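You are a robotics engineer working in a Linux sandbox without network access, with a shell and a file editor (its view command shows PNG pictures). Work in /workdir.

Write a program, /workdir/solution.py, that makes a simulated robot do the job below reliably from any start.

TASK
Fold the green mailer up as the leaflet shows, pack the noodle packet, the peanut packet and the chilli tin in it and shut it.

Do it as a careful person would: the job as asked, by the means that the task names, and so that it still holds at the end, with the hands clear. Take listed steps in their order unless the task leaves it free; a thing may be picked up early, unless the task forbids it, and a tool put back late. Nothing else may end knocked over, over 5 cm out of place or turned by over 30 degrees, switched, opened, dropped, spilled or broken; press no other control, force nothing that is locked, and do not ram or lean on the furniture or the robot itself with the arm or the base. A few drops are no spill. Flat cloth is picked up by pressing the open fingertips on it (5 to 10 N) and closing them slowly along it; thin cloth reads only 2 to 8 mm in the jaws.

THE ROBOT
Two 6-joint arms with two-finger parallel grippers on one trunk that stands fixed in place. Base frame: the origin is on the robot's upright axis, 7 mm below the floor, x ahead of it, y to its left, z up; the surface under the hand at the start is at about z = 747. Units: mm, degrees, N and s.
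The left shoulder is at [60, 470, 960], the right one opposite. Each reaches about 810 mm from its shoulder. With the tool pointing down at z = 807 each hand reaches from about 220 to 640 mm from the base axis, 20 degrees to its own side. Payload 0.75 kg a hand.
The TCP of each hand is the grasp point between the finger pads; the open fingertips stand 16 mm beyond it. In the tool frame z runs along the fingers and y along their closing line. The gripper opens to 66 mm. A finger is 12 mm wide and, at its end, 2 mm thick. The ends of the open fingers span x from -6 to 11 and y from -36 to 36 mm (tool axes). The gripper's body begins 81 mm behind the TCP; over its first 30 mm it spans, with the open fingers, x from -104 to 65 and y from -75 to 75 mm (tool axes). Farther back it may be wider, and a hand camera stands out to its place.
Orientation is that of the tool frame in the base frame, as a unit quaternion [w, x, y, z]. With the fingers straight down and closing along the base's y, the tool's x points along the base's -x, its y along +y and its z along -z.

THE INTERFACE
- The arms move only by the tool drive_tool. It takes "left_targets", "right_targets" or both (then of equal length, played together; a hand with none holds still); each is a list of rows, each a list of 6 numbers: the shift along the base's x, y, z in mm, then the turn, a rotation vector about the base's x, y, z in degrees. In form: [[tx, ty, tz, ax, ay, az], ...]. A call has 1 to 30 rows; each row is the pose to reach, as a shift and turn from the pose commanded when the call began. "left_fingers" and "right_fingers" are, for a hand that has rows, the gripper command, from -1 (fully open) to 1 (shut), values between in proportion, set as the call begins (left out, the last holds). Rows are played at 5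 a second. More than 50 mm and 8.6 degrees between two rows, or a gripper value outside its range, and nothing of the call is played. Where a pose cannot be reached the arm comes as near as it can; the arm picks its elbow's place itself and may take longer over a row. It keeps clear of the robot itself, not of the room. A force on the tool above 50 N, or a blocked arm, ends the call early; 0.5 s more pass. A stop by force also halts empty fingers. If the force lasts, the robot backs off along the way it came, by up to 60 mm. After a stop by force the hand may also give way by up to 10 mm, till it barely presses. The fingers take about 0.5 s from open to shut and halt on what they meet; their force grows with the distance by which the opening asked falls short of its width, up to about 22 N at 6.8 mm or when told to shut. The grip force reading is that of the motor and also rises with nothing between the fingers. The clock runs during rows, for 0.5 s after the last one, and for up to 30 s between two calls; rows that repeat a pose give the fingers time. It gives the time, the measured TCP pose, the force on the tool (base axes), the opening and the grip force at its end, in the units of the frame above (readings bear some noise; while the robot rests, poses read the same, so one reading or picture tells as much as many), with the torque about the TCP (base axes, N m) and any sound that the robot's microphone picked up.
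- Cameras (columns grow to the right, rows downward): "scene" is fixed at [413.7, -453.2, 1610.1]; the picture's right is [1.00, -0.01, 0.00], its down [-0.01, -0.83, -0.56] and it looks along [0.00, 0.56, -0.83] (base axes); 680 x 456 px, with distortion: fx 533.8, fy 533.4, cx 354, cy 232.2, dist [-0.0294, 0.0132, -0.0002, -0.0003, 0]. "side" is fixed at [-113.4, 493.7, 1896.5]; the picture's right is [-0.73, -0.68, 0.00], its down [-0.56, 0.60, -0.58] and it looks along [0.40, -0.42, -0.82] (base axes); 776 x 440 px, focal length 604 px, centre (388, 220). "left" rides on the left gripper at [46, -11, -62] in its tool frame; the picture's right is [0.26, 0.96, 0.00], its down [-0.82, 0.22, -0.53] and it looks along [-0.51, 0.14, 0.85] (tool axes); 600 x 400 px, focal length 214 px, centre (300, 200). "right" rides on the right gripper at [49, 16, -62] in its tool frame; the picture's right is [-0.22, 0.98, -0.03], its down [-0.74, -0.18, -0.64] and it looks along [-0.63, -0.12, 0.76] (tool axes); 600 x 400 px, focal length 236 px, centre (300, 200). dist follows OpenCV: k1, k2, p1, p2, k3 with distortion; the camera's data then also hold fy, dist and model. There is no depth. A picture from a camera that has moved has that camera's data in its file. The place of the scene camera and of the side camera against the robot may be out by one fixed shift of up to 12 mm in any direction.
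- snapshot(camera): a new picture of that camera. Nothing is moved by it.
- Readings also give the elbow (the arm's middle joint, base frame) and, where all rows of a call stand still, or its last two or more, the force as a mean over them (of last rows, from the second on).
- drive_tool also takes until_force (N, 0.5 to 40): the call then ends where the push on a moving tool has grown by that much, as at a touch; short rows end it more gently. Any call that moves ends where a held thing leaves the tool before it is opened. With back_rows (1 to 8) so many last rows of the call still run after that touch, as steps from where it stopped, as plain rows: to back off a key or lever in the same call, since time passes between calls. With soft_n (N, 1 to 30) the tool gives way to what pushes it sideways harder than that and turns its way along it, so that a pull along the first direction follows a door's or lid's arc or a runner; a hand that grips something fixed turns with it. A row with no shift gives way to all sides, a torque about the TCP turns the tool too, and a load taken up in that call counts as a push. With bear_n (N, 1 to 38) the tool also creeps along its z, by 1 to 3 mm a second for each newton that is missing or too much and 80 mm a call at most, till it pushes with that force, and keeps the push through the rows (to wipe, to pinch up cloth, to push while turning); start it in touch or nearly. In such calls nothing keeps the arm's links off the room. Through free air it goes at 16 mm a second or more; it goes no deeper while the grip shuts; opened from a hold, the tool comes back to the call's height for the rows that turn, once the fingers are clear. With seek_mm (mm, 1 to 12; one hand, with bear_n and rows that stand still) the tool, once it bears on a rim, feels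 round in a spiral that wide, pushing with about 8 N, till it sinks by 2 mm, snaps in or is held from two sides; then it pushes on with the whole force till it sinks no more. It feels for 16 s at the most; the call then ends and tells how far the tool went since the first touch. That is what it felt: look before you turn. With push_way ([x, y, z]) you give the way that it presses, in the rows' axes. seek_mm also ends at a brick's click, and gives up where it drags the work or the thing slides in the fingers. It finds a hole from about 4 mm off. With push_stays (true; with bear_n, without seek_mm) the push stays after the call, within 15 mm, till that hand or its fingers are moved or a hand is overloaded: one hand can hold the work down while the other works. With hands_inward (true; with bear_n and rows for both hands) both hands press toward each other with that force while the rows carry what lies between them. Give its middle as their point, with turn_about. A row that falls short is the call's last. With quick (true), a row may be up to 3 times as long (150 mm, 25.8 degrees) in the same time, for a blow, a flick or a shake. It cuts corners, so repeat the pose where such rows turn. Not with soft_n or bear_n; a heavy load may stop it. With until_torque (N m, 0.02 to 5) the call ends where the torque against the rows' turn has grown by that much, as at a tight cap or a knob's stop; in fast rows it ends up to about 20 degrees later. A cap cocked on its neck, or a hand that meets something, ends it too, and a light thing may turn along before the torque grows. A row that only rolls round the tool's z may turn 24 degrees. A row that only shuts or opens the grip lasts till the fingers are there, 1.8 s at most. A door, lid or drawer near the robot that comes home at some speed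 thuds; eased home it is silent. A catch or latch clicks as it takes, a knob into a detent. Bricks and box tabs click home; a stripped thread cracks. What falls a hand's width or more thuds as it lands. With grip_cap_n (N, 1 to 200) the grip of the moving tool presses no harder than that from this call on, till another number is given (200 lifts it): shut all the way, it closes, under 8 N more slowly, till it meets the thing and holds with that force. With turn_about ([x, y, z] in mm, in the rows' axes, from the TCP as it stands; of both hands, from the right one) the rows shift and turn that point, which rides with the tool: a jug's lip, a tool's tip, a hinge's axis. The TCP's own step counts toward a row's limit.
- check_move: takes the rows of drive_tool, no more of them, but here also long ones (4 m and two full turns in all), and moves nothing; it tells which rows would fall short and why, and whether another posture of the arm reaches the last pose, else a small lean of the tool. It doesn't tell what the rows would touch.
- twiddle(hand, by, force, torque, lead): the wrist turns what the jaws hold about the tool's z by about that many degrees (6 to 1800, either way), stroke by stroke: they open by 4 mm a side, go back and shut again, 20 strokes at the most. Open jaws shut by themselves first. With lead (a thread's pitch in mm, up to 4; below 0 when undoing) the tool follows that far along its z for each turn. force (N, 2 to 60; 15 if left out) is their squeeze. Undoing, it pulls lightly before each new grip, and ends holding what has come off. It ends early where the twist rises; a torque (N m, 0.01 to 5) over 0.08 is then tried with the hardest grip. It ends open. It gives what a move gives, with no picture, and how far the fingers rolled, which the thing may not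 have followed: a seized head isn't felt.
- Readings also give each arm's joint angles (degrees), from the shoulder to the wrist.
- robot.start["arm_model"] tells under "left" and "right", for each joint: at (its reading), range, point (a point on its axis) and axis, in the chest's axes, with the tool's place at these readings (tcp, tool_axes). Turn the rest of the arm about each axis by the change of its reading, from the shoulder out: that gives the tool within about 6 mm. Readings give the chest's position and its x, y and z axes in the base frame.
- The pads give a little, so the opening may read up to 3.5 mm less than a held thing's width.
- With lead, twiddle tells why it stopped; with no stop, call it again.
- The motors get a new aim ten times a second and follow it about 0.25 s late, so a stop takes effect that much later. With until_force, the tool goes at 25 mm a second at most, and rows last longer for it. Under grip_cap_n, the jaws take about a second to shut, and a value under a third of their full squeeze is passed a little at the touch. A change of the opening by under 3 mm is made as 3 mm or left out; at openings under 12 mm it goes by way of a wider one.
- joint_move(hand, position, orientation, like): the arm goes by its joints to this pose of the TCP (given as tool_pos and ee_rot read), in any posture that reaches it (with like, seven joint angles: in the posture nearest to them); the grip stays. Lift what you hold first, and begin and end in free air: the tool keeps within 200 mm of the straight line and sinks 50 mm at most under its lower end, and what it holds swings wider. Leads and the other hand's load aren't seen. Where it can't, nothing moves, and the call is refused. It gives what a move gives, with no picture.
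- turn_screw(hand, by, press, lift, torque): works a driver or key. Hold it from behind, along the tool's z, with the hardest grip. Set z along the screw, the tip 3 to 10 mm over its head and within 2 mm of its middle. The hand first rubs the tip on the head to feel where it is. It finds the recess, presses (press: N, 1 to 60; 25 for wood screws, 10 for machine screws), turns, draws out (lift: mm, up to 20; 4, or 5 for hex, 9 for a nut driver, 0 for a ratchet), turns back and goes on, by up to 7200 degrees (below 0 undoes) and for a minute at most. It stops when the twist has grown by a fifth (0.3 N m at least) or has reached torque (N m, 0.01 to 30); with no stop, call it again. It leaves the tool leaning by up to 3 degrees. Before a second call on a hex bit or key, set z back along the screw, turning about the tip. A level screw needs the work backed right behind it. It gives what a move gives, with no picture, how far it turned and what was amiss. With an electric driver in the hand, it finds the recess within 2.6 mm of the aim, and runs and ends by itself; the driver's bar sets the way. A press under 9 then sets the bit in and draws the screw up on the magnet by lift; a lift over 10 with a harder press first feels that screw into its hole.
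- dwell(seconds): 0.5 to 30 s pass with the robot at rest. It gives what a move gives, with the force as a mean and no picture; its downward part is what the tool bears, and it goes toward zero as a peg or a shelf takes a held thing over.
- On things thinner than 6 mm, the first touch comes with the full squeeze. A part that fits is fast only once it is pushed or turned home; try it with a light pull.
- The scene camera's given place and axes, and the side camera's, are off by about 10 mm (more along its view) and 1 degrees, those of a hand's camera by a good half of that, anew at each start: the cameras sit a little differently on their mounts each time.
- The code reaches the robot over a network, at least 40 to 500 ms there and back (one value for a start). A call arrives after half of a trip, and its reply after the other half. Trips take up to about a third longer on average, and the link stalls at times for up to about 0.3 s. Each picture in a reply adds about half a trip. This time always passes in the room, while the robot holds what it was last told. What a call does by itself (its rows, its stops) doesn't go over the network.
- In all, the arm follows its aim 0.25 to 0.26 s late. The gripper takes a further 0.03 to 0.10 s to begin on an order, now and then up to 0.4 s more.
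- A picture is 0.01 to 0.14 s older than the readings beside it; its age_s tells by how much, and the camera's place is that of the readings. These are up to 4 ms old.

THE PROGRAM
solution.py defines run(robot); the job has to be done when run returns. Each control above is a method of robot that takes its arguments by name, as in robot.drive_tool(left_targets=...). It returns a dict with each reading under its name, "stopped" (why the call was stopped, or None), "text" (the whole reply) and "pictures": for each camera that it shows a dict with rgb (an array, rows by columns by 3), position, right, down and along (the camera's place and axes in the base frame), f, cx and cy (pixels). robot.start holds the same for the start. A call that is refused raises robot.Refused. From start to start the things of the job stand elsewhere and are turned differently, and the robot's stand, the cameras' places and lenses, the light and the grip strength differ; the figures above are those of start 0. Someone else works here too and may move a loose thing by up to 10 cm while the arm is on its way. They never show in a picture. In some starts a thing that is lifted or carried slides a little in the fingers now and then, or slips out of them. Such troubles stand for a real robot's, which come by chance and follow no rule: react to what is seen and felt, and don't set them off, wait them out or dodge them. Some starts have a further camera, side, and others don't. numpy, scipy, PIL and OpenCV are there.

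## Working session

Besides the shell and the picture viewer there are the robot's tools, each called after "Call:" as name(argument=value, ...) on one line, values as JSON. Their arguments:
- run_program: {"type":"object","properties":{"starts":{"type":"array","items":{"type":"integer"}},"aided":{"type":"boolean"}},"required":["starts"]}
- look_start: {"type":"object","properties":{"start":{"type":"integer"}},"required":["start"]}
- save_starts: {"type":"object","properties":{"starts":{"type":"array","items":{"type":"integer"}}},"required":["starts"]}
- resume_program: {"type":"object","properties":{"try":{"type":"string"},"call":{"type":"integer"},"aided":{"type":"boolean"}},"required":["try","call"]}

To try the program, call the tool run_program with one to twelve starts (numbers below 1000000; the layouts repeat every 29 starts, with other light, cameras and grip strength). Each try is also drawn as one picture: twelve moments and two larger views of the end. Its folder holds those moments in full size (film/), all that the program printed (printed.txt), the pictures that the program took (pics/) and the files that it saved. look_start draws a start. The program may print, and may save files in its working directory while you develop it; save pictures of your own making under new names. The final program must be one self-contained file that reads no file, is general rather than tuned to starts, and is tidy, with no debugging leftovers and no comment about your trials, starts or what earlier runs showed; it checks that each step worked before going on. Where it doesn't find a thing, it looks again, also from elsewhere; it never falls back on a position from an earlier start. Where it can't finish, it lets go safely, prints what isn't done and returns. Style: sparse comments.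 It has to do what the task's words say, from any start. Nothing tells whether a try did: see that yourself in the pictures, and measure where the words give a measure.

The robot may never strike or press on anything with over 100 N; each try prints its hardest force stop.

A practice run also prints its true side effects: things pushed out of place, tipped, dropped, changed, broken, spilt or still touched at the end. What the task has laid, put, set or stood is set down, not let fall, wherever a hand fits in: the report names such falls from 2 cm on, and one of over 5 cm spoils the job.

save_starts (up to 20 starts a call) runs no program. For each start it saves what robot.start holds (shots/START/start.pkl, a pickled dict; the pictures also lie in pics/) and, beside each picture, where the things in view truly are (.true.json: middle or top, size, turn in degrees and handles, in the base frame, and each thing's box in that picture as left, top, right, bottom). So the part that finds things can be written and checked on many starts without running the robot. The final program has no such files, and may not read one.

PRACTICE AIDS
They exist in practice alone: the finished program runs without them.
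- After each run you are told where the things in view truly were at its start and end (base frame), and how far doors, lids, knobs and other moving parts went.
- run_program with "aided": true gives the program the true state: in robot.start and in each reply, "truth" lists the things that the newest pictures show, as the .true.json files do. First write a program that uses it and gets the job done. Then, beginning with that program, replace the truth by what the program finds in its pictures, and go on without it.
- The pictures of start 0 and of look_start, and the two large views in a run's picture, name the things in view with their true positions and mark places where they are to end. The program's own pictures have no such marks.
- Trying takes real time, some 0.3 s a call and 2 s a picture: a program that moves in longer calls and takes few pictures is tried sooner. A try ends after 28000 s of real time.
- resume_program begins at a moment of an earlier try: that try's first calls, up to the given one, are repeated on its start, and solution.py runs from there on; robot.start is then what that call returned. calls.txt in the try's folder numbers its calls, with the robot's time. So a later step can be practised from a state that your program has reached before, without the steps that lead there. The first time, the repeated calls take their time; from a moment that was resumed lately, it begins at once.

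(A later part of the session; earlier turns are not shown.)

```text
truly, at the start (base frame, mm): green mailer middle [317.0, -180.0, 732.0], turned -137.0 degrees; noodle packet middle [458.0, 101.0, 747.0], turned 49.0 degrees; green mailer inside top [319.0, -183.0, 733.0], turned -137.0 degrees; peanut packet middle [384.0, 147.0, 747.0], turned -102.0 degrees; chilli tin middle [305.0, 135.0, 747.0], turned 147.0 degrees; green mailer lid middle [435.0, -308.0, 732.0], turned to -0.0 degrees (shut 90.0, open 0.0); green mailer back wall middle [376.0, -244.0, 732.0], turned to -0.0 degrees (shut 90.0, open 0.0); green mailer left lid wing middle [512.0, -237.0, 732.0], turned to 0.0 degrees (shut 90.0, open 0.0); green mailer tuck flap middle [491.0, -369.0, 732.0], turned to -0.0 degrees (shut 90.0, open 0.0); green mailer left back ear middle [460.0, -165.0, 732.0], turned to 0.0 degrees (shut 90.0, open 0.0); small goods board middle [387.0, 126.0, 734.0], turned 83.0 degrees; green mailer right lid wing middle [358.0, -380.0, 732.0], turned to 0.0 degrees (shut 90.0, open 0.0); green mailer right back ear middle [291.0, -321.0, 732.0], turned to 0.0 degrees (shut 90.0, open 0.0); mailer leaflet middle [700.0, -250.0, 863.0], turned -98.0 degrees; green mailer left outer wall middle [408.0, -95.0, 732.0], turned to -0.0 degrees (shut 90.0, open 0.0); green mailer left front ear middle [342.0, -38.0, 732.0], turned to -0.0 degrees (shut 90.0, open 0.0)
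truly, at the end (base frame, mm): green mailer middle [372.0, -57.0, 732.0], turned -96.0 degrees; noodle packet middle [378.0, -63.0, 760.0], turned 85.0 degrees; green mailer inside top [376.0, -57.0, 733.0], turned -96.0 degrees; peanut packet middle [382.0, -30.0, 742.0], turned 176.0 degrees; green mailer right wall top middle [362.0, -147.0, 795.0], turned to 84.0 degrees (shut 90.0, open 0.0); napkin middle [542.0, 278.0, 746.0], its own corners [[579.0, 316.0, 749.0], [622.0, 185.0, 739.0], [480.0, 229.0, 731.0], [460.0, 376.0, 731.0]], 25% lying open; green mailer right outer wall middle [361.0, -150.0, 763.0], turned to 89.6 degrees (shut 90.0, open 0.0); green mailer right inner wall middle [362.0, -143.0, 764.0], turned to 96.0 degrees (shut 90.0, open 0.0); green mailer right lid wing middle [364.0, -137.0, 769.0], turned to 95.0 degrees (shut 90.0, open 0.0); small goods board middle [387.0, 126.0, 734.0], turned 83.0 degrees; mailer leaflet middle [700.0, -250.0, 863.0], turned -98.0 degrees; green mailer lid middle [372.0, -57.0, 792.0], turned to 91.5 degrees (shut 90.0, open 0.0); green mailer back wall middle [427.0, -63.0, 763.0], turned to 90.9 degrees (shut 90.0, open 0.0); green mailer tuck flap middle [318.0, -51.0, 762.0], turned to 88.1 degrees (shut 90.0, open 0.0); green mailer front wall middle [315.0, -51.0, 763.0], turned to 89.4 degrees (shut 90.0, open 0.0)
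truly, parts that move: green mailer lid turns from 90 (shut) to 0 (open) degrees: -0 at the start, -16.3 to 91.5 on the way, 91.5 at the end; green mailer back wall turns from 90 (shut) to 0 (open) degrees: -0 at the start, -0.2 to 91.2 on the way, 90.9 at the end; green mailer left lid wing turns from 90 (shut) to 0 (open) degrees: 0 at the start, 0 to 172 on the way, 94.8 at the end; green mailer tuck flap turns from 90 (shut) to 0 (open) degrees: -0 at the start, -0 to 117.2 on the way, 88.1 at the end; green mailer left back ear turns from 90 (shut) to 0 (open) degrees: 0 at the start, -11.9 to 172 on the way, 89.5 at the end; green mailer right lid wing turns from 90 (shut) to 0 (open) degrees: 0 at the start, -8.1 to 172 on the way, 95 at the end; green mailer right back ear turns from 90 (shut) to 0 (open) degrees: 0 at the start, -11.4 to 172 on the way, 89.5 at the end; green mailer left outer wall turns from 90 (shut) to 0 (open) degrees: -0 at the start, -0.1 to 91 on the way, 89.6 at the end
```

```bash
cd /workdir && cat tools/inside2.py && cat tools/ends.py && grep -H "" runs/191_start*/printed.txt; python3 tools/ends.py 191; ls -la view | tail -5; cp view/a.png view/ends191.png; python3 tools/inside2.py 191 330 335 336 339 340 341; cp view/a.png view/inside191.png
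```

```text
import sys,glob,cv2,numpy as np
rows=[]
for s in sys.argv[2:]:
    d=f'/workdir/runs/{sys.argv[1]}_start{s}'
    pics=sorted(glob.glob(d+'/pics/*.png'),key=lambda p:int(p.split('/')[-1].split('_')[0]))
    out=[]
    for p in pics[len(pics)*6//10:]+sorted(glob.glob(d+'/film/*.png'))[6:]:
        im=cv2.imread(p);h=cv2.cvtColor(im,cv2.COLOR_BGR2HSV);g=((h[...,0]>40)&(h[...,0]<85)&(h[...,1]>70)).astype(np.float32)
        red=(((h[...,0]<7)|(h[...,0]>172))&(h[...,1]>140)).astype(np.float32)
        sc=cv2.blur(g,(60,60))**3*(cv2.blur(red,(24,24)));y,x=np.unravel_index(sc.argmax(),sc.shape)
        c=cv2.resize(cv2.getRectSubPix(im,(170,170),(float(x),float(y))),(250,250));cv2.putText(c,s+' '+p.split('/')[-1][:-4],(4,20),0,.6,(255,255,0),2)
        out.append((sc.max(),c))
    rows.append(np.hstack([c for _,c in sorted(out,key=lambda k:-k[0])[:6]]))
cv2.imwrite('/workdir/view/a.png',np.vstack(rows))
"""tools/ends.py RUN: for each start the last film frame, and the left camera's last picture that has most red+orange inside green"""
import sys,glob,cv2,numpy as np
rows=[]
for d in sorted(glob.glob(f'/workdir/runs/{sys.argv[1]}_*')):
    end=cv2.imread(sorted(glob.glob(d+'/film/*.png'))[-1])
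    pics=sorted(glob.glob(d+'/pics/*.png'))
    im=cv2.resize(end,(400,270));cv2.putText(im,d.split('start')[-1],(4,20),0,.7,(0,0,255),2);rows.append(im)
while len(rows)%4:rows.append(rows[0]*0)
cv2.imwrite('/workdir/view/a.png',np.vstack([np.hstack(rows[i:i+4]) for i in range(0,len(rows),4)]))
runs/191_start330/printed.txt:folding the front: the fingers lost their hold
runs/191_start333/printed.txt:folding the front: the fingers lost their hold
runs/191_start333/printed.txt:packing the noodle packet: the fingers lost their hold
runs/191_start334/printed.txt:packing the chilli tin: the fingers lost their hold
runs/191_start340/printed.txt:folding the front: the right hand was held off its way
runs/191_start340/printed.txt:packing the chilli tin: the fingers lost their hold
-rw-r--r--  1 agent agent  1478914 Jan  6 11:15 a.png
-rw-r--r--  1 agent agent  1489412 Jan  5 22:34 b.png
-rw-r--r--  1 agent agent  2496167 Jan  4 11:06 c.png
-rw-r--r--  1 agent agent 80505735 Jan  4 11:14 cal.pkl
-rw-r--r--  1 agent agent  1901935 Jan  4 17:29 m.png
```

View /workdir/view/ends191.png

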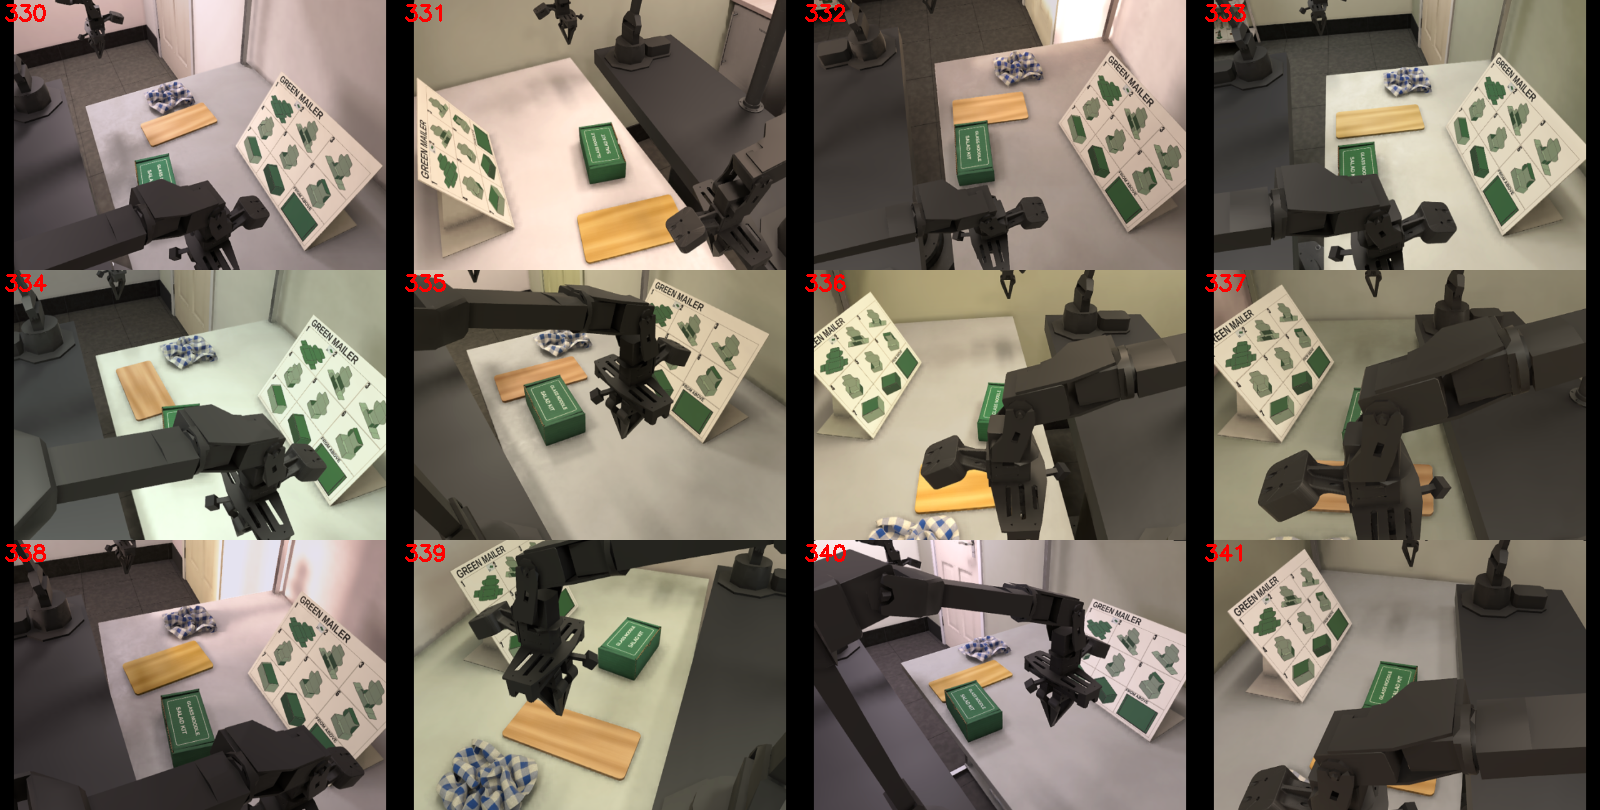

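View /workdir/view/inside191.png

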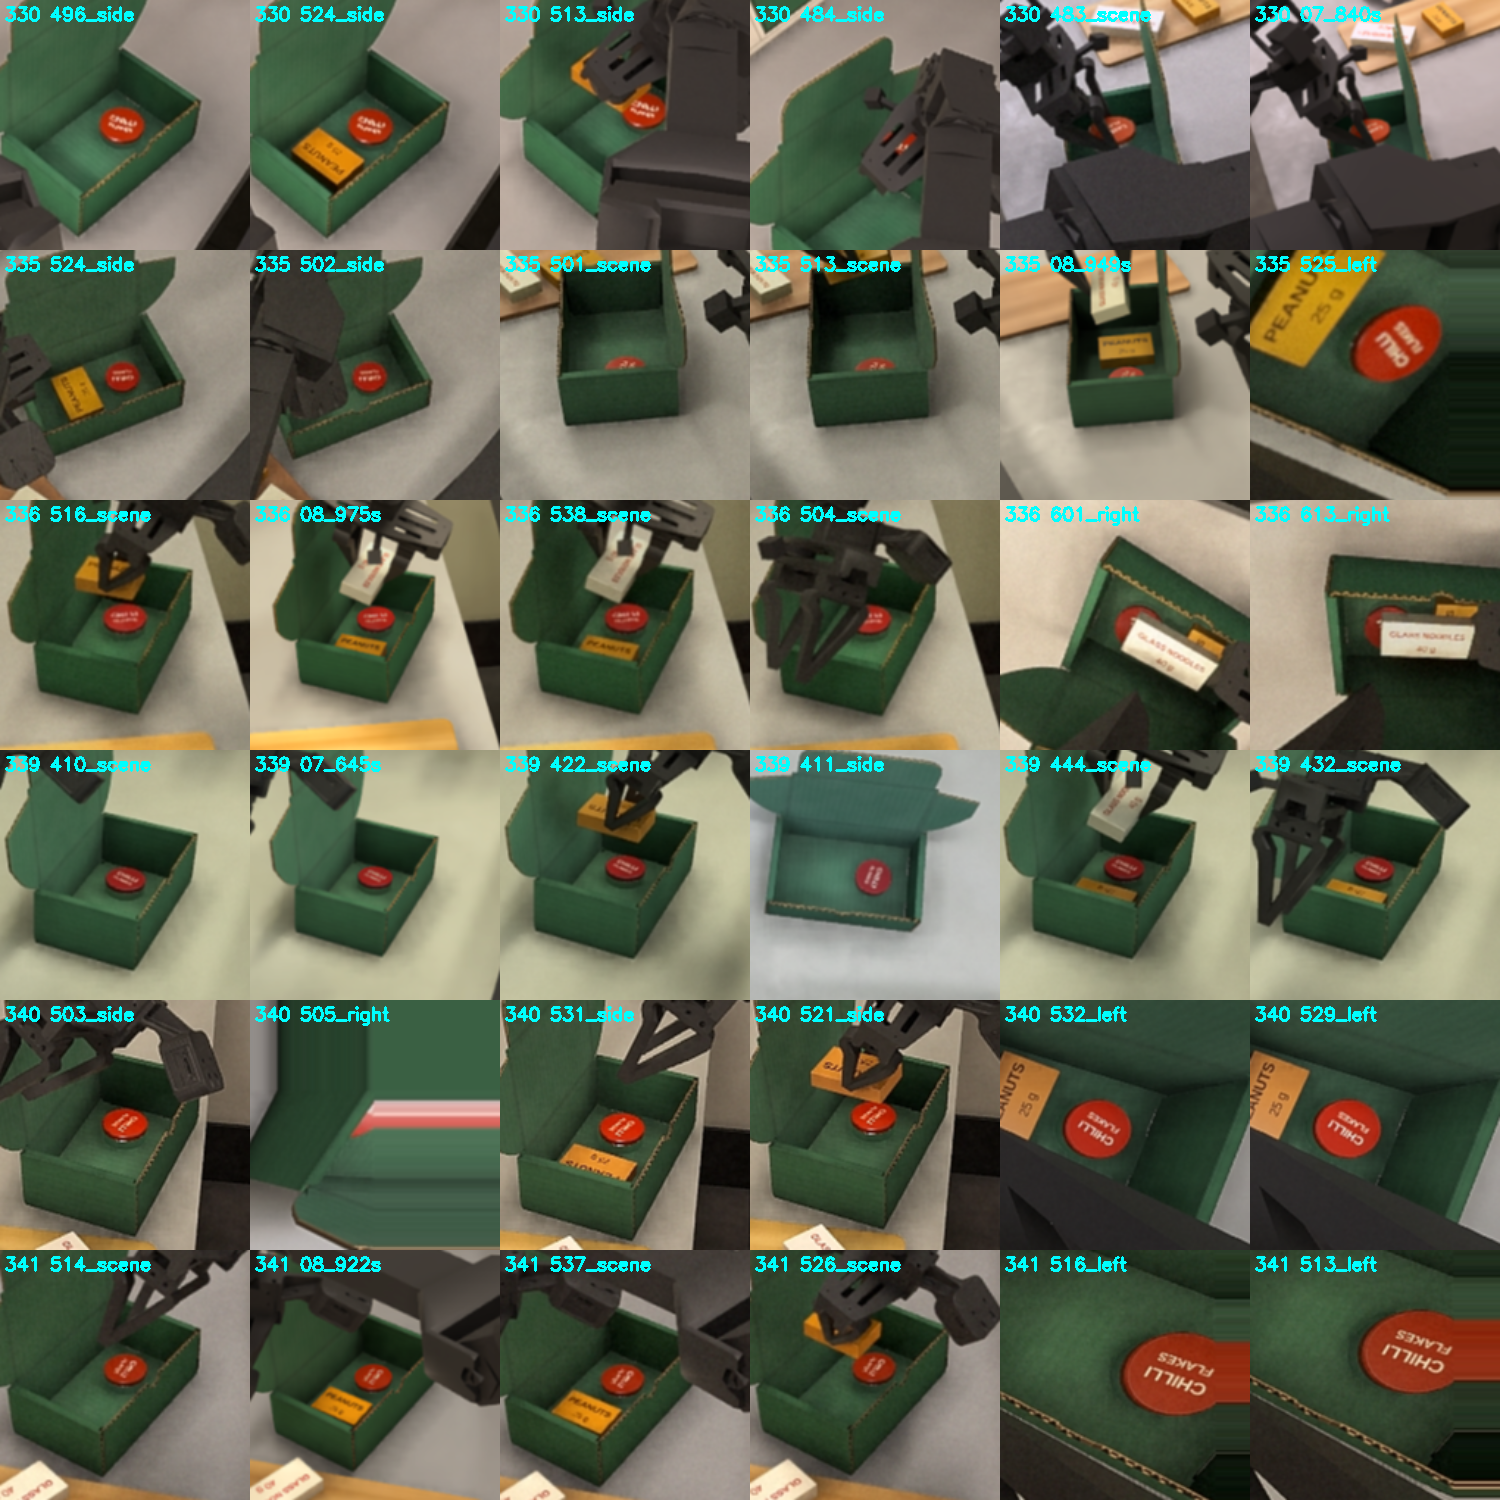

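```bash
cd /workdir && cmp solution.py keep/final_c.py && cmp solution.py runs/191_start341/solution.py && echo "solution.py is the version just tried" && grep -nE "^(import|from) " solution.py && grep -niE "start [0-9]|trial|debug|TODO" solution.py; wc -l solution.py
```

```text
solution.py is the version just tried
6:import re
7:from collections import namedtuple
8:from contextlib import suppress
9:from itertools import product
11:import cv2
12:import numpy as np
13:from scipy.signal import fftconvolve
14:from scipy.spatial import cKDTree
15:from scipy.spatial.distance import cdist
16:from scipy.spatial.transform import Rotation
2102 solution.py
```

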